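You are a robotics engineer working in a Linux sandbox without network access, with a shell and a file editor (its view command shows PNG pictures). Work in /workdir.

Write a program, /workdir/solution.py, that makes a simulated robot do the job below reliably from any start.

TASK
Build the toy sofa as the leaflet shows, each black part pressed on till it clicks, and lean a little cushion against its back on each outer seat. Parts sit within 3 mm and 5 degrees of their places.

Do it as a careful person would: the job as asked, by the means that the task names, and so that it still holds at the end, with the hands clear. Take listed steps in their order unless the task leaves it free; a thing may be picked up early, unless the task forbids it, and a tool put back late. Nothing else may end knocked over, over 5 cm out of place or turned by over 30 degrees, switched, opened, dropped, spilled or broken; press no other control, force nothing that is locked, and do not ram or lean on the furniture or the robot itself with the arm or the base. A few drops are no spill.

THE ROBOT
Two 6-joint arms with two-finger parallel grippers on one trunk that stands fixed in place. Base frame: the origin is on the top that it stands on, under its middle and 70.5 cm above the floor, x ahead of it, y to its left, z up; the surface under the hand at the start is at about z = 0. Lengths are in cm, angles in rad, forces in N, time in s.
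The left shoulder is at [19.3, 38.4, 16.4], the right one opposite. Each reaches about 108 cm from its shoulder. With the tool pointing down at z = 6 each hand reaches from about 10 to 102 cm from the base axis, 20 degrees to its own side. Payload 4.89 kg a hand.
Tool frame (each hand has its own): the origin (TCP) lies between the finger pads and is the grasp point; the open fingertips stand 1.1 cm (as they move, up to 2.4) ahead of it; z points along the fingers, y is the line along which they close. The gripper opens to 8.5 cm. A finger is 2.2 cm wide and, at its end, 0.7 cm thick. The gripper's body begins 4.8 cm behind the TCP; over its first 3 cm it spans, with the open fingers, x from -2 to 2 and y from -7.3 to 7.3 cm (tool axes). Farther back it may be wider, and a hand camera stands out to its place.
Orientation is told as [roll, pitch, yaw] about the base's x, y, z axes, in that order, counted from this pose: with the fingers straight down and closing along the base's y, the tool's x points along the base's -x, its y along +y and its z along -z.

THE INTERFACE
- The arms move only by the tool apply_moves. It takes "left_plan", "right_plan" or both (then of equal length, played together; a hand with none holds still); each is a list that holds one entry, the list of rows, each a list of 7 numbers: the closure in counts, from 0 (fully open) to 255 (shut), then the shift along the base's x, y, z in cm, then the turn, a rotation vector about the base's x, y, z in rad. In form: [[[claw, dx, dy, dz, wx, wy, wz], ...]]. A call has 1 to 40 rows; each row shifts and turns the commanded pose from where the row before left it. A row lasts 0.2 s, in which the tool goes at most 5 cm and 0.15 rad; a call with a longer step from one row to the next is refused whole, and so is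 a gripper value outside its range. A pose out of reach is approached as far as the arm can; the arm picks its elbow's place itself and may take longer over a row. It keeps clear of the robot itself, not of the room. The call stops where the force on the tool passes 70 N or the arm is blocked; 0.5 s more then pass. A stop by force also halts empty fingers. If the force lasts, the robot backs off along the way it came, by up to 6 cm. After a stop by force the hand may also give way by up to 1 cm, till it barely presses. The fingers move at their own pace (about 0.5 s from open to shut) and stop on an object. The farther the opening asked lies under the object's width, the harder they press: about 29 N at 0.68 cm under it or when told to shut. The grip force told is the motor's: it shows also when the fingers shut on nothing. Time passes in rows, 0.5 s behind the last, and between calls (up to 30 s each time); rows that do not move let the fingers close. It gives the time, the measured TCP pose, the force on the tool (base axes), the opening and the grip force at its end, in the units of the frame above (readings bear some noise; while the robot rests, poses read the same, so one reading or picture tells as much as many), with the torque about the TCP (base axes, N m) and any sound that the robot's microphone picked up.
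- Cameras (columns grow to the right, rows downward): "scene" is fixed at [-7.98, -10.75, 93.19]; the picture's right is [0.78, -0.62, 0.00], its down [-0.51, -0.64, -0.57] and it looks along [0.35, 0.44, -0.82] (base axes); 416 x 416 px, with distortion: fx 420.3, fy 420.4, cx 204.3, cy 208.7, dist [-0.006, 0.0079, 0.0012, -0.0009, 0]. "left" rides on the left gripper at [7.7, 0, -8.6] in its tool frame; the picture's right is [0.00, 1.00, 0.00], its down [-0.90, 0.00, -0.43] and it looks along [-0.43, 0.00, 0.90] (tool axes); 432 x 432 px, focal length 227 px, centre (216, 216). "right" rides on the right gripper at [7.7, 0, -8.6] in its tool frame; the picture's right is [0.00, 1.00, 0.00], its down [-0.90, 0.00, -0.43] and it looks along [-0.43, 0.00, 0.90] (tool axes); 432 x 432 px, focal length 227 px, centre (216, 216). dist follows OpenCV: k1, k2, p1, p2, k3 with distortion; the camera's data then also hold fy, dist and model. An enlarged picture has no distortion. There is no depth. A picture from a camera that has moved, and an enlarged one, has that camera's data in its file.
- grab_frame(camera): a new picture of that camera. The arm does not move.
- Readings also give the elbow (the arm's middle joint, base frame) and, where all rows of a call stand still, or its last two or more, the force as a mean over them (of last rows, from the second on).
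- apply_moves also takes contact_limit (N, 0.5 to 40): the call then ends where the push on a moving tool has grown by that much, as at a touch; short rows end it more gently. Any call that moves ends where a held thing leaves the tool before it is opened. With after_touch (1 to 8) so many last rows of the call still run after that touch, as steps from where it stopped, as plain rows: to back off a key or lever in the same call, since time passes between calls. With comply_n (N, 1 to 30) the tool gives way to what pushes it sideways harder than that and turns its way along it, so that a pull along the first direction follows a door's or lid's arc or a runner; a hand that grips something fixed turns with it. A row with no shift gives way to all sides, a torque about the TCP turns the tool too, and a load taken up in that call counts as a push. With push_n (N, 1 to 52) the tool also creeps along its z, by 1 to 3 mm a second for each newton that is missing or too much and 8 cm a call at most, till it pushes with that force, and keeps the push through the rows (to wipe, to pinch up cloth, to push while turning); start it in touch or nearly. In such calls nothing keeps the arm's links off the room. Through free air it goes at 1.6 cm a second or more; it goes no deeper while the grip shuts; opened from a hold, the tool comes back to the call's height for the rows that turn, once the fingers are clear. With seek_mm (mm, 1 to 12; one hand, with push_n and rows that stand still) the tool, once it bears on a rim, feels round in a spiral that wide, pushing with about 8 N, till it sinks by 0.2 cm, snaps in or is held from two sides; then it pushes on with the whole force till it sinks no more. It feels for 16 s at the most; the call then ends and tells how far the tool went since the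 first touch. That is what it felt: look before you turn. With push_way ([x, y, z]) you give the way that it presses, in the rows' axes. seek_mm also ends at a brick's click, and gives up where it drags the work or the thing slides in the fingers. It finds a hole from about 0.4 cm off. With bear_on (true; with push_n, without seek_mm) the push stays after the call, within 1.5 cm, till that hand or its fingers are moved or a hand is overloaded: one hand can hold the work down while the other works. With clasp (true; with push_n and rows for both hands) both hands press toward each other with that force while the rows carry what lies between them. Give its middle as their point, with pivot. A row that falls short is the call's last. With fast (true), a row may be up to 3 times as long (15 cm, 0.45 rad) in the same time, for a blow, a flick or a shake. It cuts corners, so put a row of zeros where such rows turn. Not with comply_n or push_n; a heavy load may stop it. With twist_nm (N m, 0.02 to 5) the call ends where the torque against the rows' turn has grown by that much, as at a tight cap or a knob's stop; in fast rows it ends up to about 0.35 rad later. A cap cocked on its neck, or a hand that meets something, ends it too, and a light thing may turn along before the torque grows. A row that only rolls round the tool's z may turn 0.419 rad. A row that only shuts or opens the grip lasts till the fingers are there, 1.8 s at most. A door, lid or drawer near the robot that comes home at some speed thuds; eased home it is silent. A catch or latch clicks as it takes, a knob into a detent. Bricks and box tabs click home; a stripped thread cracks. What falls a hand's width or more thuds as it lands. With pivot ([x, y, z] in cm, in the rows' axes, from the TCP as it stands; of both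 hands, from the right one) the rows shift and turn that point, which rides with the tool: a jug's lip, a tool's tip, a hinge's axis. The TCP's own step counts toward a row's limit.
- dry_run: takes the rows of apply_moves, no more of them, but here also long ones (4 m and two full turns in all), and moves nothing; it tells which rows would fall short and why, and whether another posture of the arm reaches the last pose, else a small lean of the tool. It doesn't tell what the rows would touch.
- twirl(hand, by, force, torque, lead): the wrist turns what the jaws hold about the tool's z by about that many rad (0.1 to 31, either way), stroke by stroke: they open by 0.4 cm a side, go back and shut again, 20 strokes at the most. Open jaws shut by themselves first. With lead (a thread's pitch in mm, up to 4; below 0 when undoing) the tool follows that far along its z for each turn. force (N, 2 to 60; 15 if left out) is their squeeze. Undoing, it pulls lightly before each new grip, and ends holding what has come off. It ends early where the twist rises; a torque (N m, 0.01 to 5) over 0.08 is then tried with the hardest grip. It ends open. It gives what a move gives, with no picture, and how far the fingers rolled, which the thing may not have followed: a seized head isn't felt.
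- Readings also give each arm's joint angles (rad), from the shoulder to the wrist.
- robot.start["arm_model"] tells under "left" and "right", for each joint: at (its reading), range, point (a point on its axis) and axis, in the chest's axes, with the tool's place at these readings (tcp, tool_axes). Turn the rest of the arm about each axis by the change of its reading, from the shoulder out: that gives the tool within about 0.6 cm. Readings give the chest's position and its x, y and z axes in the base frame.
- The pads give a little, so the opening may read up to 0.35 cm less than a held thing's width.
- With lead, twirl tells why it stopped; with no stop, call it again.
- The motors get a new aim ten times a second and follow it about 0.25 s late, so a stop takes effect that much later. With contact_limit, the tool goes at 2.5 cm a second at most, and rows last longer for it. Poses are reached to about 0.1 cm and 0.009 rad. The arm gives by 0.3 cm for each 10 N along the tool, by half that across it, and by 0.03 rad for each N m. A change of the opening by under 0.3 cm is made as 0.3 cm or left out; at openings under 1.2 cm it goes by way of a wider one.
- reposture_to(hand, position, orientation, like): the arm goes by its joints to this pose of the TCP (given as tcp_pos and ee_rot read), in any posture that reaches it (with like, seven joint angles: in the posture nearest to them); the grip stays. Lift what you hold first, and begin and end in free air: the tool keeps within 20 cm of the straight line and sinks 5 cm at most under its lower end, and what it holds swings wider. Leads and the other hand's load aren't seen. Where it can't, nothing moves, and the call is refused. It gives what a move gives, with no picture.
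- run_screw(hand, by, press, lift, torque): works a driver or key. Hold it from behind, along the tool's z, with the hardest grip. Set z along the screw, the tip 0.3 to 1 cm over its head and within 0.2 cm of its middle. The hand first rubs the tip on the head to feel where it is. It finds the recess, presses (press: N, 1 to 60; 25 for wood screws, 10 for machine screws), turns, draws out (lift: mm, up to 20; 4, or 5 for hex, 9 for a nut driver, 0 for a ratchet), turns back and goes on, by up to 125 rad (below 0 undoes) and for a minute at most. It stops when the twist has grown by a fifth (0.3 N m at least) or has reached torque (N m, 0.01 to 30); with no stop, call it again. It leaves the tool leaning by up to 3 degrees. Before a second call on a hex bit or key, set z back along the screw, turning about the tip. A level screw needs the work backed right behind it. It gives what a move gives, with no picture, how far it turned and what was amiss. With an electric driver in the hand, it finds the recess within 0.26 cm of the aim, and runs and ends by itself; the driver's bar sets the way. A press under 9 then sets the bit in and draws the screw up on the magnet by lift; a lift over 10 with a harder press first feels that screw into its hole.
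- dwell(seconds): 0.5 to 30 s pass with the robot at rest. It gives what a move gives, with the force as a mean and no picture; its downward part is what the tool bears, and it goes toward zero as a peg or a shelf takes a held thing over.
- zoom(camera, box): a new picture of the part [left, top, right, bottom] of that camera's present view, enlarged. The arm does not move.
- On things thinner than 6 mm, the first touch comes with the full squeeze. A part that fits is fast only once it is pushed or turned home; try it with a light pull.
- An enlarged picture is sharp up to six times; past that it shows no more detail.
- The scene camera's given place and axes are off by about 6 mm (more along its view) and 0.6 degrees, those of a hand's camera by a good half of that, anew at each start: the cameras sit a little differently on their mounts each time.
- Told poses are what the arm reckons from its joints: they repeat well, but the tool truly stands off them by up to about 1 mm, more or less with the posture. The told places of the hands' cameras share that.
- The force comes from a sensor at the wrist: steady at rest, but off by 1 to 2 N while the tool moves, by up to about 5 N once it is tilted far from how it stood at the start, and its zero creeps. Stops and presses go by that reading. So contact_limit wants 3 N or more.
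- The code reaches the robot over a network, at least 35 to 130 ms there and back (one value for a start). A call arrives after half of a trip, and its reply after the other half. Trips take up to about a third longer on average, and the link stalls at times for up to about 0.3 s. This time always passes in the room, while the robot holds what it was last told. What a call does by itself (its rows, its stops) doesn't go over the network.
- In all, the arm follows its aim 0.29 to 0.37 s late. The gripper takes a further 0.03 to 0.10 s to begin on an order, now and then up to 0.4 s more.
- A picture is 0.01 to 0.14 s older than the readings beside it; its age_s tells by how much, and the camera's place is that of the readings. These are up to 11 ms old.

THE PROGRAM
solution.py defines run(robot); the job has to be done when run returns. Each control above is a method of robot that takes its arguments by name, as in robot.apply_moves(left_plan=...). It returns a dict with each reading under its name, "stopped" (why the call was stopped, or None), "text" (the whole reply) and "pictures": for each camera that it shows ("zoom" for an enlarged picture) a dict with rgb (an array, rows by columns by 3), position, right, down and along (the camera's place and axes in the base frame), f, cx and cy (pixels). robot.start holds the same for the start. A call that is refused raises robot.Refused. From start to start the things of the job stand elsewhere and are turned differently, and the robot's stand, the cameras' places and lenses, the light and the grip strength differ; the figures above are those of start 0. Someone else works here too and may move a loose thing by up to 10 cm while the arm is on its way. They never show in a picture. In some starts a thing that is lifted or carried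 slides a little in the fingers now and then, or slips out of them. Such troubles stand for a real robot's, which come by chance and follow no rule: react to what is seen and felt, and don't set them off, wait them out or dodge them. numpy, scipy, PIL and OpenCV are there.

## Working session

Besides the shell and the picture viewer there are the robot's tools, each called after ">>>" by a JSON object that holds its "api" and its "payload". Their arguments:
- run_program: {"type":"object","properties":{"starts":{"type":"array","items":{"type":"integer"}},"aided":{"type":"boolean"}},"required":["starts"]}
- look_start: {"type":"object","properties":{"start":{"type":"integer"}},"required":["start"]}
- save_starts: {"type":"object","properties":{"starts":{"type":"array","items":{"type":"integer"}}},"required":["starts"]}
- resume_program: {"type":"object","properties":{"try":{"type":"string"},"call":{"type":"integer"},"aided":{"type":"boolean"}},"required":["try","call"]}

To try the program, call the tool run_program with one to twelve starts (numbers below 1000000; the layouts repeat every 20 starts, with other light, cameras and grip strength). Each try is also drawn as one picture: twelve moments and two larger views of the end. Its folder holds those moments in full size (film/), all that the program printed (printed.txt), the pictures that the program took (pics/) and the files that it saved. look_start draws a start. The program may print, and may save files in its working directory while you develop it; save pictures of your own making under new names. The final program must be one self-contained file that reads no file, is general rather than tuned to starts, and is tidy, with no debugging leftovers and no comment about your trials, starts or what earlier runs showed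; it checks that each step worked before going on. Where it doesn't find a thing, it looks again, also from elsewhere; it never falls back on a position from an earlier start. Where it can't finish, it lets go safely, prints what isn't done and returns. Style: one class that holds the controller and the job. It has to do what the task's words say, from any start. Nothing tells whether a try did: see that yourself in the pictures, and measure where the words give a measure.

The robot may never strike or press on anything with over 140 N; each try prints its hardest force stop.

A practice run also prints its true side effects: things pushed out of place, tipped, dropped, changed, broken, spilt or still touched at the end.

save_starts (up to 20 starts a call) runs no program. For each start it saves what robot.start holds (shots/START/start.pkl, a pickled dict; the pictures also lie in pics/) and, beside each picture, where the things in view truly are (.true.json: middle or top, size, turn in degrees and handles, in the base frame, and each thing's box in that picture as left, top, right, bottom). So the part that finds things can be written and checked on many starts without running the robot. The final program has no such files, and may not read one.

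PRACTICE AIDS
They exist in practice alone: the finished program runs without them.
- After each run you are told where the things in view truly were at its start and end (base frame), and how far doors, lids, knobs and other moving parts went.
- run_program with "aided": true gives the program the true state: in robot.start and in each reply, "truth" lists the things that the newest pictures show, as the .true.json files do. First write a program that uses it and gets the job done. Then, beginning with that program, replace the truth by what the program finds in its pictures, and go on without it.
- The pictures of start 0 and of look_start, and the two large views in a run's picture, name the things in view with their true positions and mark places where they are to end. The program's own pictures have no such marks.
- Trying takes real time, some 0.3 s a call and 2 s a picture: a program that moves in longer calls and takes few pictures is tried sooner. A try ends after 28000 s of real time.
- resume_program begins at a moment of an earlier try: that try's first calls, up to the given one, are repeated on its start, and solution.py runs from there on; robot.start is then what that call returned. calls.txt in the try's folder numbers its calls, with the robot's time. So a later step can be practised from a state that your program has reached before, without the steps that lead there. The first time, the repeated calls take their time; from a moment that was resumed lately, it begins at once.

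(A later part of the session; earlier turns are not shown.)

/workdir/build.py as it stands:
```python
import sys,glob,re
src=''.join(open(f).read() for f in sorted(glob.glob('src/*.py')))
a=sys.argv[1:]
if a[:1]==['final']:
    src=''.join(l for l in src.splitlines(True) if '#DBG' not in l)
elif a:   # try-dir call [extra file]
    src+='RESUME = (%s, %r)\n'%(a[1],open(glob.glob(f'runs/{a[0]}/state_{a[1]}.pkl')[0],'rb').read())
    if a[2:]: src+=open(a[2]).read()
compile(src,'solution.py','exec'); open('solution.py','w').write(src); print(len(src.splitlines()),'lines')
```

```bash
cd /workdir && sed -n 960,1360p solution.py
```

```text
        spare += [10 * np.abs(angles[:, :3] - bump[:3]).max(1) - SLACK for bump in self.bumps[hand]]
        return np.min(firm + [box_gap(gripper, boxes) - margin, np.min(spare, 0) + self.slack], 0)

    def is_clear(self, hand, tools, opening, boxes, **options):
        """Whether the arm reaches all these poses in one posture, with nothing in its way."""
        angles = all_joints(hand, tools)
        return np.ptp(angles, axis=0).max() < 2 and self.clearance(hand, angles, opening, boxes, **options).min() >= 0

    # ------------------------------------------------------------ ways through the air

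    def routes(self, hand, start, goal, opening, boxes, held=None, other=None):
        """Free ways from the joint angles `start` to the goal, as lists of tool poses; the plainest first.

        Ways grow from both ends till they meet. Out of a tight place they only lead to more room, and since things
        may have been moved, they soon climb to a level above them all.
        """
        end = joints_for(hand, goal)
        if end is None:
            return
        ends = arm_shape(hand, np.array([start, end]))[0][:, :3, 3]
        level = max([at[2, 3] + np.abs(at[2, :3]) @ half for at, half in boxes] + [8]) + (6 if held else 3.5)
        other = self.body(other_hand(hand)) if other is None else other

        def room_at(angles):
            tools = arm_shape(hand, angles)[0]
            climbed = (ends[:, 2] + np.linalg.norm(tools[:, None, :2, 3] - ends[:, :2], axis=2)).min(1)
            room = np.minimum(self.clearance(hand, angles, opening, boxes, held, 1.2, other), 0)
            return np.where(tools[:, 2, 3] < np.minimum(climbed - 3 - 10 * self.slack, level), -np.inf, room)

        def grown(tree, station):
            way = min(tree, key=lambda way: np.abs(way[-1] - station).sum())
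            angles = swing(hand, way[-1], station)
            for rows in (angles[::5], angles):
                room = room_at(rows)
                if (room < np.maximum.accumulate(room) - 0.2).any():
                    return None
            if room[-1] < room[0] or not np.abs(all_joints(hand, arm_shape(hand, angles)[0]) - angles)[2:].max() < 0.1:
                return None
            tree.append(np.vstack([way, angles[1:]]))
            return tree[-1]

        trees, rows = ([start[None]], [end[None]]), stations(hand, start, end)
        for station in rows[room_at(rows) >= room_at(np.array([start, end])).min()]:
            first, second = (grown(tree, station) for tree in trees)
            if first is not None and second is not None:
                yield list(arm_shape(hand, np.vstack([first, second[-2::-1]])[2:-1:2])[0]) + [goal]

    def reachable(self, hand, poses):
        """Asks the robot whether it would get through the poses."""
        stride = len(poses) // 39 + 1
        try:
            text = self.robot.dry_run(**{hand + "_plan": [self.rows(hand, poses[::-1][::stride][::-1])]})["text"]
        except self.robot.Refused as refusal:
            return False
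        return "would fall short" not in text

    def travel(self, hand, goal, then=()):
        """Goes to the goal on a free way; False, without moving, if there is none or `then` is out of reach."""
        held = self.held if self.held and self.held.hand == hand else None
        boxes = self.obstacles() + (boxes_of(self.held.part) if self.held and not held else [])
        ways = self.routes(hand, self.joints(hand), goal, max(self.width(hand), self.opening[hand]), boxes, held)
        way = next((way for way in itertools.islice(ways, 0, 8, 2) if self.reachable(hand, way + list(then))), None)
        if way is None:
            return False
        stopped = self.follow(hand, way, rest=2)
        if stopped:
            if "blocked" in stopped:
                self.bumps[hand].append(self.joints(hand))
            raise RuntimeError(f"the {hand} hand was stopped on its way: {stopped}")
        return True

    def parking_places(self, hand, points):
        """High tool poses in which an arm leaves the room over the points free, the best first."""
        side = 1 if hand == "left" else -1
        tools = [facing_down(shoulder_of(hand) + (24 * np.cos(angle), 24 * np.sin(angle), 39), angle)
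                 for angle in side * np.radians([-60, -45, -20, 10, 35, 60, 90])]
        columns = np.array([[x, y, z, 0] for x, y, _ in points for z in (5, 15, 25, 35, 45)])
        boxes, base = self.obstacles(), self.body(other_hand(hand))[:3]
        tools = [tool for tool in tools if self.is_clear(hand, [tool], FULL_OPENING, boxes, other=base)]
        gaps = [min(sphere_gap(self.body(hand, joints_for(hand, tool))[3:], columns), 25)
                - 0.05 * apart(tool, self.tool(hand))[0] - 50 * self.curtain_cost(hand, joints_for(hand, tool))[0]
                for tool in tools]
        return [tools[k] for k in np.argsort(gaps)[::-1]]

    def park(self, hand, points):
        for tool in self.parking_places(hand, points):
            if apart(tool, self.tool(hand))[0] < 1 or self.travel(hand, tool):
                return

    # ------------------------------------------------------------ looking

    def picture(self, hand, around=None):
        """A picture of a hand's camera, enlarged around the given points."""
        if around is None:
            reply = self.robot.grab_frame(camera=hand)
        else:
            pixels = project(camera_at(self.tool(hand)), around).clip(0, 432)
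            half = np.clip(np.ptp(pixels, axis=0).max() / 2 + 8, 36, 215)
            u, v = np.clip((pixels.min(0) + pixels.max(0)) / 2, half, 432 - half)
            reply = self.robot.zoom(camera=hand, box=[float(k) for k in (u - half, v - half, u + half, v + half)])
        self.now.update(reply)
        data = reply["pictures"][hand if around is None else "zoom"]
        spheres = np.vstack([self.body(other_hand(hand)), self.body(hand)[:WRIST_SPHERES], MAST])
        return make_view(data, hand, self.tool(hand), self.width(hand), self.mount[hand], spheres)

    def look(self, hand, points, distance, slant=(0, 0), like=None):
        """A picture of the points from about this distance, or None if the hand finds no place for that.

        slant is the wished offset of the camera for each cm of its height; like is a wished turn of the tool.
        """
        centre, start = (points.min(0) + points.max(0)) / 2, self.joints(hand)
        held = self.held if self.held and self.held.hand == hand else None
        aims = itertools.product((0.3, 0.42), (0, -0.4, 0.4)) if held else [(aim, 0) for aim in (-0.1, 0.08, 0.25, 0.4)]
        rays = [camera_at(np.eye(4)).pose[:3, :3] @ unit(np.array([aside, -np.tan(aim), 1])) for aim, aside in aims]
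        turns = [facing_down(UP, yaw, pitch)[:3, :3]
                 for yaw in np.arange(24) * np.pi / 12 for pitch in (0, -0.25, 0.25, -0.5, 0.5)]
        tools, costs = [], []
        for turn, ray, farther in itertools.product(turns, rays, (1.0, 1.25, 1.55)):
            tools.append(pose(centre - turn @ (ray * distance * farther + CAMERA_PLACE), turn))
            costs.append(2 * np.linalg.norm(turn @ ray + unit(np.r_[slant, 1.0])) + farther)
        tools = np.array(tools)
        local = (points - tools[:, None, :3, 3]) @ tools[:, :3, :3]
        u, v = project(camera_at(np.eye(4)), local).transpose(2, 0, 1)
        hidden = (np.abs(u - 216) > 210) | (v < 5) | (v > 250)
        if held:
            load = [(held.part.kind, held.in_tool)]
            hidden |= in_line_with(CAMERA_PLACE, local.reshape(-1, 3), load).reshape(u.shape)
        postures = all_joints(hand, tools)
        costs += 2 * hidden.mean(1) + 0.3 * tilt_of(tools) + 0.04 * np.abs(postures - start).sum(1)
        costs += self.curtain_cost(hand, postures)
        if like is not None:
            costs += 0.6 * np.array([apart(tool, like)[1] for tool in tools])
            costs += 0.15 * np.nan_to_num(np.abs(postures - all_joints(hand, like))[:, 5])
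        boxes, other, opening = self.obstacles(), self.body(other_hand(hand)), max(self.width(hand), self.opening[hand])
        screens = [(kind, place) for kind, place in self.others(None) if kind is BACK and not held
                   and box_distance(centre, [(place, kind.half)]) > 1.5 and np.ptp(points, axis=0).max() < 15]
        tries = 0
        best = np.argsort(costs)[:min(500, np.isfinite(costs).sum())]
        for tool, angles in zip(tools[best], postures[best]):
            eye = carry(tool, CAMERA_PLACE)
            sight = np.c_[np.linspace(eye, centre, 14)[2:], np.linspace(0.5, 3.0, 12)]
            robot = np.vstack([other, self.body(hand, angles)[:WRIST_SPHERES], MAST])
            if sphere_gap(sight, robot) < 0 or in_line_with(eye, centre[None], screens)[0]:
                continue
            if self.clearance(hand, angles, opening, boxes, held, 1.5, other)[0] < 0:
                continue
            if self.travel(hand, tool):
                return self.picture(hand, points)
            tries += 1
            if tries == 6:
                break
        return None

    def look_with_any(self, points, distance, slant=(0, 0)):
        """Looks with the hand that suits the place, else with the other one."""
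        centre = points.mean(0)
        ease = {hand: abs(np.linalg.norm((centre - shoulder_of(hand))[:2]) - 48) + 0.5 * self.tool(hand)[2, 3]
                for hand in HANDS}
        for hand in [self.held.hand] if self.held else sorted(HANDS, key=ease.get):
            self.park(other_hand(hand), [centre])
            view = self.look(hand, points, distance, slant)
            if view is not None:
                return view
        return None

    # ------------------------------------------------------------ the frame

    def frame_corners(self):
        return np.vstack([carry(place, CORNERS * (half + 0.8)) for place, half in boxes_of(self.frame)])

    def find_frame(self):
        """Looks over the table from high up till the frame shows."""
        views = []
        for hand, x, y in (("left", 30, 35), ("right", 32, 12), ("right", 32, -12), ("right", 44, 8),
                           ("left", 40, 30), ("right", 24, 2), ("right", 44, -16)):
            if self.travel(hand, facing_down((x, y, 38), pitch=0.1)):
                views.append(self.picture(hand))
            if len(views) < 3:
                continue
            frame = make_thing(FRAME, resting(FRAME, 2))
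            found = sweep(frame, views, grid((12, -25), (52, 62), 0.6), np.arange(44) * np.pi / 44, probe=0.55)
            if found and found[0][0] > (0.8 if len(views) < 6 else 0.7):
                self.frame = make_thing(FRAME, found[0][1])
                self.left_end = max(self.left_end, self.frame.pose[1, 3] + 38)
                self.mark_zone()
                return
        raise RuntimeError("the frame was not found")

    def place_frame(self, views, within):
        """Finds the frame anew, in any turn, within some distance of where it was; whether it showed."""
        centre = self.frame.pose[:2, 3]
        others = self.others(self.frame) if not self.held else bodies_of([self.held.part])
        yaws = np.arange(0, 2 * np.pi if self.frame.riders else np.pi, np.pi / 48)
        found = sweep(self.frame, views, grid(centre - within, centre + within, 0.5), yaws, others, probe=0.45)
        results = []
        for (_, place), turn in itertools.product(found[:2], (0, np.pi)):
            trial = make_thing(FRAME, place @ flat_pose(0, 0, 0, turn))
            trial.riders = self.frame.riders
            results.append(fit(trial, views, (1, 1, 0.4, 0.01, 0.01, 0.1), others, reach=0.8))
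        best = max(results, key=lambda result: result.share, default=None)
        if best is None or best.share < 0.6:
            return False
        self.frame.pose = flat_pose(*best.pose[:2, 3], FRAME.level, yaw_of(best.pose))
        return True

    def calibrate(self, hand):
        """Measures how a hand's camera sits on its mount, from pictures of the frame from four sides."""
        self.park(other_hand(hand), self.frame_corners())
        views, first = [], yaw_of(self.tool(hand) @ pose(rotation=FINGERS_DOWN))
        for quarter, distance, end in ((0, 32, 0), (1, 18, 1), (2, 28, 0), (3, 18, -1)):
            yaw = first + quarter * np.pi / 2
            points = carry(self.frame.pose, CORNERS * ((4.5, 5.5, 1) if end else (14, 8, 1)) + (7.5 * end, 0, 0))
            view = self.look(hand, points, distance, -0.3 * np.array([np.cos(yaw), np.sin(yaw)]), facing_down(UP, yaw))
            if view is None:
                continue
            views.append(view)
            if len(views) == 1 and not self.place_frame(views, 3 if not self.mount[other_hand(hand)].any() else 1.5):
                break
            result = fit(self.frame, views, (1, 1, 0.02, 0.002, 0.002, 0.1), reach=0.9, mount=self.mount[hand])
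            self.frame.pose = flat_pose(*result.pose[:2, 3], FRAME.level, yaw_of(result.pose))
        shares = [fit(self.frame, [view], [1e-3] * 6, reach=0.2).share for view in views]
        if len(views) < 2 or min(shares) < 0.5:
            self.mount[hand][:] = 0
            raise RuntimeError(f"the {hand} camera's pictures of the frame do not agree")

    def check_frame(self, view):
        """Measures the frame in a picture; None if too little of it shows, else whether it is about where it was."""
        others = self.others(self.frame)
        result = fit(self.frame, [view], (0.4, 0.4, 0.03, 0.003, 0.003, 0.04), others, reach=0.6)
        if result.count < 45:
            return None
        if result.share > 0.6:
            self.frame.pose = flat_pose(*result.pose[:2, 3], FRAME.level, yaw_of(result.pose))
        return result.share > 0.6

    def measure_frame(self, hand, like=None):
        """Measures where the frame is now; if it has been moved, looks for it."""
        view = self.look(hand, self.frame_corners(), 27, like=like)
        if view is not None and self.check_frame(view):
            return
        for slant in ((0, 0), (-0.3, 0.2), (0.2, -0.3)):
            view = self.look(hand, carry(self.frame.pose, CORNERS * (20, 17, 1)), 42, slant)
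            if view is not None and self.place_frame([view], 12):
                self.mark_zone()
                view = self.look(hand, self.frame_corners(), 27, like=like)
                if view is not None and self.check_frame(view):
                    return
        raise RuntimeError("the frame does not show where it was")

    # ------------------------------------------------------------ loose parts and trays

    def wanted(self, kind):
        """How many parts of a kind should lie loose."""
        return PARTS[kind.name].count - sum(rider.kind is kind for rider, _ in self.frame.riders)

    def candidates(self, kind):
        """The likeliest loose parts of a kind."""
        return sorted((thing for thing in self.loose if thing.kind is kind), key=rank, reverse=True)[:self.wanted(kind)]

    def floor_under(self, position):
        """The level of what a loose part would lie on at this position, and how unsure that is."""
        def covers(place, half):
            return (np.abs(carry(inverse(place), position)) < half)[:2].all()

        if covers(self.frame.pose, FRAME.half):
            on_seat = any(kind is SEAT and covers(place, SEAT.half + 0.5) for kind, place in bodies_of([self.frame]))
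            return FRAME.level + PLATE_TOP + (2 * SEAT.half[2] if on_seat else 0.6), 0.6
        if any(covers(tray.pose, tray.kind.half) for tray in self.trays):
            return TRAY_FLOOR, 0.03
        return (0.0, 0.03) if len(self.trays) == 2 else (TRAY_FLOOR, 0.1)

    def take_stock(self, views, centre, reach):
        """Brings the list of loose parts up to date with what the views show round the centre."""
        spots = grid(centre[:2] - reach, centre[:2] + reach, 0.3)
        spots = spots[shown(views, np.c_[spots, np.full(len(spots), 2.0)])]
        kinds = [entry.kind for entry in PARTS.values() if self.wanted(entry.kind)]
        built = bodies_of([self.frame])
        found = find_parts(views, spots, kinds, built)
        on_sofa = box_distance(np.c_[spots, np.full(len(spots), FRAME.level)], [(self.frame.pose, FRAME.half)]) < 0
        found += find_parts(views, spots[on_sofa], kinds, built, floor=3.5)
        found = sorted([thing for thing in found if thing.score > 0.45], key=rank, reverse=True)
        rivals = [[other for other in found[:k] if overlap(thing, other)] for k, thing in enumerate(found)]
        found = [thing for thing, better in zip(found, rivals) if len(better) < 3 and all(
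            rank(other) < rank(thing) + 0.2 for other in better)]
        for thing in found:
            settle(thing, views, built, self.floor_under)
        unseen = [thing for thing in self.loose if (np.abs(thing.pose[:2, 3] - centre[:2]) > reach - 0.5).any()
                  or shown(views, carry(thing.pose, CORNERS * thing.kind.half)).mean() < 0.8]
        self.loose, fixed = [], [make_thing(kind, place) for kind, place in built]
        sure = [thing for thing in found if thing.score > thing.kind.finish.sure]
        for thing in sorted(sure + unseen, key=rank, reverse=True):
            if not any(overlap(thing, other) for other in self.loose + fixed):
                self.loose.append(thing)
        self.hunches = [thing for thing in sorted(found + self.hunches, key=rank, reverse=True)
                        if thing.score > 0.45 and not any(overlap(thing, other) for other in self.loose + fixed)]

    def find_tray(self, kind, views, contents, guess):
        """Finds a tray round the parts that are likely to lie in it; looks again if the views do not show it."""
        before = [tray.pose[:3, 3] for tray in self.trays if tray.kind is kind]
        parts = [thing for part in contents for thing in self.candidates(part)]
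        centre = np.median(before or [part.pose[:3, 3] for part in parts] + [guess], 0)
        tray = make_thing(kind, resting(kind, 2))

        def merit(score, place):
            spans = [np.abs(carry(inverse(place) @ part.pose, CORNERS * part.kind.half)).max(0) for part in parts]
            inside = sum((span < kind.half)[:2].all() for span in spans)
            return score + 0.15 * (inside + sum(np.linalg.norm(place[:3, 3] - old) < 1 for old in before))

        for reach, slant in ((8, None), (13, (0, 0)), (13, (-0.3, 0))):
            if slant is not None:
                view = self.look_with_any(centre + CORNERS * (20, 17, 0), 38, slant)
                views = views + ([view] if view is not None else [])
            spots = grid(centre[:2] - reach, centre[:2] + reach, 0.3)
            found = sweep(tray, views, spots, np.arange(100) * np.pi / 100, self.others(None))
            found = [(score, place) for score, place in found if score > max(0.25, 0.7 * found[0][0])]
            if found:
                place = max(found, key=lambda entry: merit(*entry))[1]
                rails = sum((inverse(place) @ thing.pose)[0, 3] for thing in self.candidates(CUSHION)) + place[0, 0]
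                tray.pose = place @ flat_pose(0, 0, 0, np.pi * (rails < 0))
                self.trays = [other for other in self.trays if other.kind is not kind] + [tray]
                self.left_end = max(self.left_end, carry(tray.pose, CORNERS * kind.half)[:, 1].max())
                return

    def survey(self):
        """Looks at the table on both sides of the frame."""
        views, centres = [], np.array([[31, -22, 1], [22, 29, 1]]) + self.frame.pose[:3, 3] * (0, 1, 0)
        for centre, reach in zip(centres, ((20, 15), (22, 21))):
            for slant in ((-0.25, 0.15), (0.2, -0.2)):
                view = self.look_with_any(centre + CORNERS * (*reach, 0), 40, slant)
                views += [view] if view is not None else []
            if views:
                self.take_stock(views, centre, np.array(reach) + 4)
        self.find_tray(LONG_TRAY, views, [SEAT, CUSHION], centres[0])
        self.find_tray(WIDE_TRAY, views, [BACK, ROLL], centres[1])
        self.search(np.array([12, self.frame.pose[1, 3] + 20, 0]), [entry.kind for entry in PARTS.values()], views)

    def search(self, near, kinds, views=()):
        """Looks at hunches and then over the table, from a place outward, till no part of these kinds is missing."""
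        cells = grid((-7, self.frame.pose[1, 3] - 36), (50, self.left_end + 7), 3)
        cells = np.c_[cells, np.full(len(cells), 2.0)]
        bases = np.array([shoulder_of(hand) for hand in HANDS] + [UP])[:, :2]
        cells = cells[np.linalg.norm(cells[:, None, :2] - bases, axis=2).min(1) > 9]
        views = list(views)
        for turn in range(16):
            self.mark_zone()
            if views:
                cells = cells[~shown(views, cells[:, None] + ring(0, 4, 6)[0]).all(1)]
            missing = [kind for kind in kinds if len(self.candidates(kind)) < self.wanted(kind)]
            hunches = [thing for thing in self.hunches if any(thing.kind is kind for kind in missing)]
            if hunches and turn % 4 == 1:
                centre, reach, distance = hunches[0].pose[:3, 3], 9, 27
            elif missing and len(cells):
                distances = np.linalg.norm(cells - cells[np.linalg.norm(cells - near, axis=1).argmin()], axis=1)
                centre, reach, distance = cells[distances < 10].mean(0), 15, 36
                cells = cells[distances > 5]
            else:
                return
            view = self.look_with_any(centre + CORNERS * (reach, reach, 0), distance)
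            if view is not None:
                views.append(view)
                self.take_stock([view], centre, np.full(2, reach + 2))
            self.hunches = [thing for thing in self.hunches if np.linalg.norm(thing.pose[:3, 3] - centre) > 3]

    def find_top(self, part, views):
        """Turns a part's pose so that its z points to its top; looks from the sides if that or its lean is unsure."""
        level = [axis for axis in np.argsort(part.kind.half) if abs(part.pose[2, axis]) < 0.7]
        across = unit(part.pose[:2, 2 if 2 in level else level[0]])
        plain = not part.kind.holes or part.kind is BACK and 2 not in level
        odd, others = self.wary or part.score < 0.82, self.others(part)
        for side in (0.6, -0.6):
            if odd or not plain and right_way_up(part, views, others)[1] < 0.5:
                view = self.look_with_any(carry(part.pose, CORNERS * (part.kind.half + 2)), 30, side * across)
                views = views + ([view] if view is not None else [])
        if odd and len(views) > 1:
            settle(part, views, others, self.floor_under, all_round=True)
        part.pose = right_way_up(part, views, others)[0]

    def inspect(self, kind, near=None):
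        """A loose part of this kind, measured from close by; the one next to a place if that is given."""
        for slant in ((0, 0), (0, 0), (0.2, 0.1), (-0.2, -0.1), (0, 0.2)):
            if len(self.candidates(kind)) < (1 if near is None else self.wanted(kind)):
                self.search(self.frame.pose[:3, 3] if near is None else near, [kind])
            choices = self.candidates(kind)
            if not choices:
                break
            guess = min(choices, key=lambda thing: 0 if near is None else np.linalg.norm(thing.pose[:3, 3] - near))
            near = guess.pose[:3, 3]
            view = self.look_with_any(carry(guess.pose, CORNERS * (kind.half + 3)), 22 + kind.half.max(), slant)
            self.loose = [thing for thing in self.loose if thing is not guess]
            if view is None:
                continue
            self.take_stock([view], near, np.array([6, 6]))
            for part in self.loose:
                if part.kind is kind and np.linalg.norm(part.pose[:3, 3] - near) < 2:
                    self.mark_zone()
                    self.find_top(part, [view])
                    return part
        raise RuntimeError(f"no loose {kind.name} was found")

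    # ------------------------------------------------------------ choosing a grasp
```

```bash
cd /workdir && sed -n 1360,1760p solution.py
```

```text
    def strain(self, hand, tools):
        """How awkward each of these poses is for an arm, the more so if it has failed there; inf if out of reach."""
        angles = all_joints(hand, tools)
        costs = np.maximum(np.abs(angles[:, [2, 4]] - (1.7, 1.57)) - 0.6, 0).sum(1)
        costs += 0.03 * np.abs(angles - self.joints(hand)).sum(1) + self.curtain_cost(hand, angles)
        tries = sum(np.abs((tools - tried) * (1, 1, 1, 0.15)).max((1, 2)) < 0.35 for tried in self.tried[hand])
        return np.where(np.isnan(costs), np.inf, costs + np.maximum(tries - 1, 0))

    def grasp_table(self, part, places):
        """The cost of having a part at each of the places, in each hand, by each grasp."""
        known, boxes = grasps(part.kind.name), self.obstacles(part)
        table = np.full((len(places), len(HANDS), len(known.tools)), np.inf, np.float32)
        for row, place in zip(table, places):
            costs = known.costs / 2 + grasp_costs(part.kind, place, boxes)
            free = np.isfinite(costs)
            for cells, hand in zip(row, HANDS):
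                cells[free] = costs[free] + self.strain(hand, place @ known.tools[free])
        return table

    def free_places(self, part):
        """Poses in which a part could be set down, upright or lying, where the trays have the most room."""
        boxes = [box for box in self.obstacles(part) if box[0][2, 3] + box[1][2] > TRAY_FLOOR + 0.2]
        spots = np.vstack([carry(tray.pose, np.c_[grid((-8, -4.5), (9, 5), 1.5), np.zeros(84)]) for tray in self.trays]
                          + [np.zeros((0, 3))]) * (1, 1, 0)
        rotations = [] if part.kind is CUSHION else [np.eye(3)]
        if part.kind is CUSHION or part.kind is not BACK and part.pose[2, 2] < 0.7:
            rotations += [resting(part.kind, part.kind.half[:2].argmin())[:3, :3]]
            rotations += [spin((np.pi, 0, 0)) @ rotations[-1]]
        filling, places = box_spheres(part.kind.half), []
        for rotation, yaw in itertools.product(rotations, np.arange(12) * np.pi / 6) if len(spots) else ():
            place = flat_pose(0, 0, TRAY_FLOOR + height_of(part.kind, rotation), yaw) @ pose(rotation=rotation)
            gaps = (box_distance(spots[:, None] + carry(place, filling[:, :3]), boxes) - filling[:, 3]).min(1)
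            room = np.where(gaps > 1, np.minimum(box_distance(spots + 2 * UP, boxes), 7), 0)
            for _ in range(3):
                if room.max() > 0:
                    places.append(shifted(place, spots[room.argmax()]))
                    room = np.minimum(room, 0.7 * np.linalg.norm(spots - spots[room.argmax()], axis=1))
        return places

    def plans(self, part, targets):
        """Ways to take a part to one of the targets, or to a place where it is taken anew; the best first."""
        known, boxes = grasps(part.kind.name), self.obstacles(part)
        places, stops = [part.pose] + targets, self.free_places(part)
        table = self.grasp_table(part, places)
        table[1:] *= 1.8

        @functools.cache
        def resting_arm(hand, stop):
            tools = self.parking_places(hand, [part.pose[:3, 3], stop])
            return self.body(hand, joints_for(hand, tools[0]) if tools else None)

        @functools.cache
        def has_room(place, side, grasp):
            tool = places[place] @ known.tools[grasp]
            tools = [tool, backed(tool, 1.5), backed(tool, 3.5), backed(tool, HOVER), shifted(tool, LIFT * UP)]
            other = resting_arm(HANDS[1 - side], tuple(places[place][:3, 3].round()))
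            return self.is_clear(HANDS[side], tools, known.widths[grasp] + PLAY, boxes, other=other)

        routed = 0
        for _ in range(400):
            legs, cost = cheapest_legs(table, len(targets))
            if stops and cost > 2 * LEG_COST + 3:
                table, places, stops = np.vstack([table, self.grasp_table(part, stops)]), places + stops, []
                continue
            if not legs or routed == 16:
                return
            ends = [(place, side, grasp) for *both, side, grasp in legs for place in both]
            blocked = next((end for end in ends if not has_room(*end)), None)
            place, side, grasp = blocked or ends[1]
            table[place, side, known.families == known.families[grasp]] = np.inf
            if blocked:
                continue
            table[0, side, known.families == known.families[grasp]] += 0.3
            routed += 1
            plan = Record(hand=HANDS[side], target=places[place], grasp=known.tools[grasp], width=known.widths[grasp])
            take, leave = part.pose @ plan.grasp, plan.target @ plan.grasp
            ways = self.routes(plan.hand, joints_for(plan.hand, shifted(take, LIFT * UP)), shifted(leave, LIFT * UP),
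                               plan.width, boxes, Record(part=part, in_tool=inverse(plan.grasp)),
                               resting_arm(HANDS[1 - side], tuple(plan.target[:3, 3].round())))
            for way in itertools.islice(ways, 1):
                plan.onward = [take, shifted(take, LIFT * UP)] + way + [leave]
                yield plan

    # ------------------------------------------------------------ taking and leaving parts

    def approach(self, part, targets):
        """Brings a hand over a part, with narrower margins if there is no other way; gives the plan."""
        for self.slack in (0.0, SLACK):
            for plan in self.plans(part, targets):
                self.park(other_hand(plan.hand), [part.pose[:3, 3], plan.target[:3, 3]])
                self.opening[plan.hand] = min(plan.width + 3, FULL_OPENING)
                if self.travel(plan.hand, backed(part.pose @ plan.grasp, HOVER), plan.onward):
                    return plan
        raise RuntimeError(f"no way was found to take the {part.kind.name}")

    def grip(self, hand, part, grasp, width):
        """With the hand over a part: measures it once more, goes round it and shuts the fingers."""
        view = self.picture(hand, carry(part.pose, CORNERS * (part.kind.half + 1.5)))
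        result = fit(part, [view], (0.3, 0.3, 0.05, 0.01, 0.01, 0.05), self.others(part), reach=0.5)
        if result.share < 0.5:
            raise RuntimeError(f"the {part.kind.name} is no longer where it was")
        goal = result.pose @ grasp
        self.opening[hand] = min(width + PLAY, FULL_OPENING)
        self.move(hand, backed(goal, 4.0), rest=2)
        stopped = self.follow(hand, line(self.tool(hand), goal, 0.5), rest=1, contact_limit=7)
        if stopped and apart(self.tool(hand), goal)[0] > 0.35:
            raise RuntimeError(f"the fingers touched something before they were round the {part.kind.name}")
        self.set_opening(hand, max(width - 1.0, 0))
        if not -0.55 < self.width(hand) - width < 0.3:
            raise RuntimeError(f"the fingers did not close on the {part.kind.name} as planned")
        in_tool = inverse(self.tool(hand)) @ result.pose
        self.held = Record(part=part, hand=hand, width=self.width(hand), origin=result.pose, gripped=in_tool,
                           in_tool=in_tool)
        self.loose = [thing for thing in self.loose if thing is not part]

    def take(self, part, targets):
        """Picks a part up for one of the targets or for a place on the way; gives the plan."""
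        plan = self.approach(part, targets)
        self.tried[plan.hand] += [part.pose @ plan.grasp, plan.target @ plan.grasp]
        self.grip(plan.hand, part, plan.grasp, plan.width)
        self.lift()
        return plan

    def stand_up(self, part):
        """Stands a lying back up in a tray: one hand lifts it by its edges, and the other one takes it by its faces."""
        self.take(part, [part.pose])
        giver, taker, boxes = self.held.hand, other_hand(self.held.hand), self.obstacles()
        in_tool, width = self.held.in_tool, 2 * BACK.half[1]
        away = np.sign(inverse(in_tool)[0, 3])
        grasp = facing_down((-away * BACK_ASIDE, 0, BACK.half[2] - 1.2), np.pi * (away < 0))
        places = np.array([place for place in self.free_places(part)
                           if self.is_clear(taker, [place @ grasp], width + PLAY, boxes, other=MAST)])
        if not len(places):
            raise RuntimeError("there is no room to stand the back up")
        place = places[self.strain(taker, places @ grasp).argmin()]
        meetings = np.array([flat_pose(x, y, 24, yaw) @ pose(rotation=spin((lean, 0, 0))) for x, y, yaw, lean in
                             itertools.product((26, 34), (-10, 0, 10), np.arange(12) * np.pi / 6, (0.8, -0.8))])
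        gives, takes = meetings @ inverse(in_tool), meetings @ grasp
        costs = self.strain(giver, gives) + self.strain(taker, takes) + np.where(tilt_of(gives) < STEEPEST, 0, np.inf)
        self.park(taker, meetings[:, :3, 3])
        if not any(self.is_clear(taker, [takes[k], backed(takes[k], HOVER)], width + 3, boxes,
                                 other=self.body(giver, joints_for(giver, gives[k]))) and self.travel(giver, gives[k])
                   for k in np.argsort(costs)[:min(30, np.isfinite(costs).sum())]):
            raise RuntimeError("the hands find no place to meet")
        self.measure_hold()
        self.opening[taker] = width + 3
        if not self.travel(taker, backed(part.pose @ grasp, HOVER), [part.pose @ grasp]):
            raise RuntimeError("the second hand does not get to the back")
        self.grip(taker, part, grasp, width)
        self.held.origin = place
        self.set_opening(giver, FULL_OPENING)
        self.move(giver, backed(self.tool(giver), HOVER))
        self.park(giver, [part.pose[:3, 3], place[:3, 3]])
        self.set_down(place)
        return place[:3, 3]

    def check_hold(self):
        if self.width(self.held.hand) < self.held.width - 0.6:
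            raise RuntimeError(f"the {self.held.part.kind.name} slipped out of the fingers")

    def measure_hold(self):
        """Measures in a picture how the part sits between the fingers, since it may have slid."""
        held = self.held
        tool, others = self.tool(held.hand), self.others(held.part)
        view = self.picture(held.hand, carry(held.part.pose, CORNERS * (held.part.kind.half + 1)))
        self.check_hold()
        held.part.pose = tool @ held.gripped
        down = unit(tool[2, 1] * tool[:3, 1] - UP)
        axes = np.stack([np.cross(tool[:3, 1], down), tool[:3, 1], down], 1)
        firm, slid = (fit(held.part, [view], (aside, 0.08, sag, 0.01, pitch, 0.01), others, reach, axes)
                      for aside, sag, pitch, reach in ((0.12, 0.2, 0.012, 0.35), (0.2, 0.7, 0.025, 1.0)))
        if slid.share > max(firm.share + 0.15, 0.7):
            held.in_tool = held.gripped = inverse(tool) @ slid.pose
        elif firm.share > 0.5:
            held.in_tool = inverse(tool) @ firm.pose
        held.part.pose = tool @ held.in_tool

    def height_over(self, target):
        return (self.held.part.pose - target)[2, 3]

    def lift(self):
        self.move(self.held.hand, shifted(self.tool(self.held.hand), LIFT * UP), step=1.0)
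        self.check_hold()

    def lower(self, target, limit=5.0, beyond=0.3):
        """Lowers the held part to its target till it touches; gives how far above the target it is then."""
        hand, goal = self.held.hand, target @ inverse(self.held.in_tool)
        self.move(hand, shifted(goal, 1.8 * UP), rest=2)
        self.follow(hand, line(self.tool(hand), shifted(goal, -beyond * UP), 0.2), rest=1, contact_limit=limit)
        self.check_hold()
        return self.height_over(target)

    def let_go(self):
        """Opens the fingers a little and draws them back."""
        held, self.held = self.held, None
        self.set_opening(held.hand, held.width + PLAY)
        self.move(held.hand, backed(self.tool(held.hand), HOVER - 1), step=1.0)

    def carry_over(self, target):
        hand = self.held.hand
        if not self.travel(hand, shifted(target @ inverse(self.held.in_tool), LIFT * UP)):
            raise RuntimeError(f"no way was found to carry the {self.held.part.kind.name}")
        self.check_hold()

    def set_down(self, target):
        """Sets the held part down in a tray or on the table."""
        part = self.held.part
        self.carry_over(target)
        self.measure_hold()
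        if self.lower(target, 4.0, 0.8) > 0.7:
            raise RuntimeError(f"something lies where the {part.kind.name} was to be set down")
        self.let_go()
        part.pose = target
        self.loose.append(part)

    def bring(self, seat):
        """Brings the held part over its seat on the frame, measuring both on the way; gives its target."""
        hand = self.held.hand
        self.measure_frame(hand, like=self.frame.pose @ seat @ inverse(self.held.in_tool))
        self.measure_hold()
        for _ in range(3):
            self.carry_over(self.frame.pose @ seat)
            self.measure_hold()
            before = self.frame.pose
            if self.check_frame(self.picture(hand, self.frame_corners())) is False:
                self.measure_frame(hand)
            elif apart(self.frame.pose @ seat, before @ seat)[0] < 0.6:
                return self.frame.pose @ seat
        raise RuntimeError("the frame does not hold still")

    def press(self, hand, part, seat):
        """Presses on a part with the shut fingers till it clicks."""
        target = self.frame.pose @ seat
        top = carry(target, (0, 0, part.kind.half[2]))
        self.opening[hand] = 0.0
        for x in part.kind.press_at:
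            spot = top + x * target[:3, 0]
            tools = [facing_down(UP, yaw_of(target) + quarter * np.pi / 2, pitch)
                     for pitch in (0, 0.2, -0.2) for quarter in range(4)]
            tools = [pose(spot - tip_reach(0) * tool[:3, 2], tool[:3, :3]) for tool in tools]
            tools.sort(key=lambda tool: apart(tool, self.tool(hand))[1] + 8 * tilt_of(tool))
            if not any(self.is_clear(hand, [shifted(tool, 0.3 * UP)], 0, self.obstacles())
                       and self.travel(hand, shifted(tool, 3.5 * UP), [tool]) for tool in tools):
                continue
            start = self.tool(hand)
            self.follow(hand, line(start, shifted(start, -4.0 * UP), 0.3), contact_limit=5)
            for force in (15, 25, 35, 45, 52):
                if "snap" not in self.heard:
                    self.follow(hand, [], rest=5, push_n=force, push_way=[0, 0, -1])
            self.move(hand, start, step=1.0)
            if "snap" in self.heard:
                return True
        return False

    def push_on(self, seat):
        """Sets the held black part on its pegs and presses it home."""
        part, hand = self.held.part, self.held.hand
        target = self.bring(seat)
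        outward = unit((target - self.frame.pose @ pose((*SEAT_PEGS[1], 0)))[:3, 3] * (1, 1, 0))
        if part.kind in (ARM, BACK):    # these come down close beside the parts that are on already
            self.move(hand, shifted(self.tool(hand), 0.6 * outward))
        self.heard = ""
        if 0.5 < self.lower(target, 8.0) < 2.0:
            self.follow(hand, [], rest=4, push_n=15, push_way=[0, 0, -1], seek_mm=5)
        if "snap" not in self.heard and self.height_over(target) < 0.7:
            self.follow(hand, [], rest=4, push_n=18, push_way=[0, 0, -1])
        if "snap" not in self.heard and not -1.0 < self.height_over(target) < 0.3:
            raise RuntimeError(f"the {part.kind.name} does not go onto its pegs")
        self.let_go()
        self.frame.riders.append((part, seat))
        clicked = False
        try:
            clicked = "snap" in self.heard or self.press(hand, part, seat)
        finally:
            if not clicked:
                self.loose.append(self.frame.riders.pop()[0])
        if not clicked:
            raise RuntimeError(f"the {part.kind.name} did not click")

    def lean_on(self, seat, way):
        """Stands the held cushion against the back, in the given way, from which it settles into its seat."""
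        part, hand = self.held.part, self.held.hand
        for _ in range(3):
            if self.lower(self.bring(way), 3.0) < 0.6:
                self.let_go()
                self.frame.riders.append((part, seat))
                return self.check_cushions(hand)
            self.lift()
        raise RuntimeError("the cushion does not come down onto its seat")

    def check_cushions(self, hand):
        """Looks whether the cushions lean in their places; one that does not counts as loose again."""
        self.measure_frame(hand)
        view = self.look(hand, self.frame_corners(), 24, -0.5 * self.frame.pose[:2, 1])
        view = self.picture(hand, self.frame_corners()) if view is None else view
        for rider, seat in [entry for entry in self.frame.riders if entry[0].kind is CUSHION]:
            rider.pose = self.frame.pose @ seat
            others = [body for body in bodies_of([self.frame]) if body[0] is not CUSHION]
            result = fit(rider, [view], (0.4, 0.3, 0.1, 0.1, 0.1, 0.1), others, reach=0.7)
            shift, turn = apart(result.pose, rider.pose)
            if result.share < 0.55 or shift > 0.5 or turn > 0.2:
                self.frame.riders = [entry for entry in self.frame.riders if entry[0] is not rider]
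                self.loose.append(rider)

    # ------------------------------------------------------------ the job

    def withdraw(self, hand):
        """Draws an empty hand back from whatever it is close to."""
        if self.now[hand + "_finger_force"] > 5 and self.width(hand) > 0.5:
            self.set_opening(hand, self.width(hand) + PLAY)
        if self.tool(hand)[2, 3] < 14 or apart(*map(self.tool, HANDS))[0] < 16:
            self.follow(hand, line(self.tool(hand), backed(self.tool(hand), 4.0), 1.0), rest=1, contact_limit=20)

    def free_hands(self):
        """After a mishap: puts a held part back and draws the hands back; gives where that part should be."""
        held = self.held
        if held:
            self.withdraw(other_hand(held.hand))
            try:
                self.check_hold()
                self.lift()
                self.set_down(held.origin)
            except (RuntimeError, self.robot.Refused):
                tool = self.tool(held.hand)
                if self.held and self.width(held.hand) > held.width - 0.6:
                    self.follow(held.hand, line(tool, shifted(tool, -tool[2, 3] * UP), 0.5), contact_limit=4)
                self.held = None
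        for hand in HANDS:
            self.withdraw(hand)
        return held.part.pose[:3, 3] if held else None

    def get_bearings(self):
        """Finds the frame, the trays and the loose parts, and measures the cameras' mounts on the way."""
        if self.frame and self.frame.riders:
            view = self.look_with_any(carry(self.frame.pose, CORNERS * (20, 17, 1)), 42)
            if view is not None:
                self.place_frame([view], 12)
            self.measure_frame(HANDS[int(self.frame.pose[1, 3] > 15)])
        else:
            self.find_frame()
        for hand in HANDS:
            if not self.mount[hand].any():
                self.calibrate(hand)
        self.survey()

    def open_steps(self):
        taken = [seat for _, seat in self.frame.riders] if self.frame else []
        return [step for step in STEPS if not any(seat is other for seat in step.seats for other in taken)]

    def do_step(self, step, near):
        """Takes a part to its seat, or to a tray if it has to be turned first; gives its place if it stays loose."""
        self.slack = 0.0
        part = self.inspect(step.kind, near)
        if part.kind is BACK and part.pose[2, 2] < 0.6:
            return self.stand_up(part)
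        ways = step.seats + step.askew
        targets = [self.frame.pose @ way for way in ways]
        plan = self.take(part, targets)
        for seat, way, target in zip(itertools.cycle(step.seats), ways, targets):
            if target is plan.target:
                return self.lean_on(seat, way) if step.kind is CUSHION else self.push_on(seat)
        self.set_down(plan.target)
        return plan.target[:3, 3]

    def work(self):
        """Goes through the steps in their order; after mishaps it takes its bearings anew."""
        near, lost, tries = None, True, collections.Counter()
        while self.open_steps():
            step = self.open_steps()[0]
            if step.name not in tries:
                self.tried = {hand: [] for hand in HANDS}
            tries[step.name] += 1
            if tries[step.name] > 10:
                return
            try:
                if lost:
                    self.get_bearings()
                    lost = False
                near, self.wary = self.do_step(step, near), False
            except Exception as mishap:
                print(f"Trying the {step.name} anew: {mishap}.")
                near, self.wary = self.free_hands(), True
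                lost = lost or tries[step.name] % 3 == 0

    def build(self):
        for hand in HANDS:
            tool = self.tool(hand)
            self.follow(hand, line(tool, shifted(tool, (-3, 0, max(38 - tool[2, 3], 0)))), rest=1)
        self.work()
        undone = ", ".join(step.name for step in self.open_steps())
        print(f"Not done: {undone}." if undone else "The sofa is built.")
        for hand in HANDS if self.frame else ():
            with contextlib.suppress(RuntimeError):
                self.park(hand, self.frame_corners())


def run(robot):
    SofaBuilder(robot).build()
```

```bash
cd /workdir && grep -n -A2 'as refusal' src/*.py; python3 -m pyflakes solution.py 2>&1 | head; python3 - <<'E'
import ast,collections
src=open('solution.py').read()
t=ast.parse(src)
names=collections.Counter(n.id for n in ast.walk(t) if isinstance(n,ast.Name) and isinstance(n.ctx,ast.Load))
attrs=collections.Counter(n.attr for n in ast.walk(t) if isinstance(n,ast.Attribute) and isinstance(n.ctx,ast.Load))
for n in t.body:
    if isinstance(n,ast.FunctionDef) and not names[n.name]: print('unused fn',n.name)
    if isinstance(n,ast.Assign):
        for x in ast.walk(n):
            if isinstance(x,ast.Name) and isinstance(x.ctx,ast.Store) and not names[x.id]: print('unused const',x.id)
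    if isinstance(n,ast.ClassDef):
        for m in n.body:
            if isinstance(m,ast.FunctionDef) and not attrs[m.name]: print('unused method',m.name)
for f in ast.walk(t):
    if isinstance(f,ast.FunctionDef):
        ld={x.id for x in ast.walk(f) if isinstance(x,ast.Name) and isinstance(x.ctx,ast.Load)}
        st={x.id for x in ast.walk(f) if isinstance(x,ast.Name) and isinstance(x.ctx,ast.Store)}|{a.arg for a in f.args.args}|{h.name for h in ast.walk(f) if isinstance(h,ast.ExceptHandler) and h.name}
        u=st-ld-{'_','self'}
        if u: print(f.name,u)
sa={n.attr for n in ast.walk(t) if isinstance(n,ast.Attribute) and isinstance(n.ctx,ast.Store)}
print('attrs stored, never read',[a for a in sa if not attrs[a]])
kw={k.arg for n in ast.walk(t) if isinstance(n,ast.Call) and getattr(n.func,'id','')=='Record' for k in n.keywords if k.arg}
print('record fields never read',[a for a in kw if not attrs[a]])
E
```

```text
src/d_motion.py:173:        except self.robot.Refused as refusal:
src/d_motion.py-174-            log("dry refused", refusal)  #DBG
src/d_motion.py-175-            return False
python3.13: No module named pyflakes
unused method __init__
unused fn run
reachable {'refusal'}
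attrs stored, never read []
record fields never read []
```

```bash
cd /workdir && cp -r src src_bak6 && python3 - <<'E'
s=open('src/d_motion.py').read()
s=s.replace('''        except self.robot.Refused as refusal:
            log("dry refused", refusal)  #DBG
''','''        except self.robot.Refused:
''')
open('src/d_motion.py','w').write(s)
E
python3 build.py final && grep -n 'refusal\|DBG\|log(' solution.py; cp solution.py final_v1.py
```

```text
1758 lines
400:    image = np.log(smooth + 6)
```

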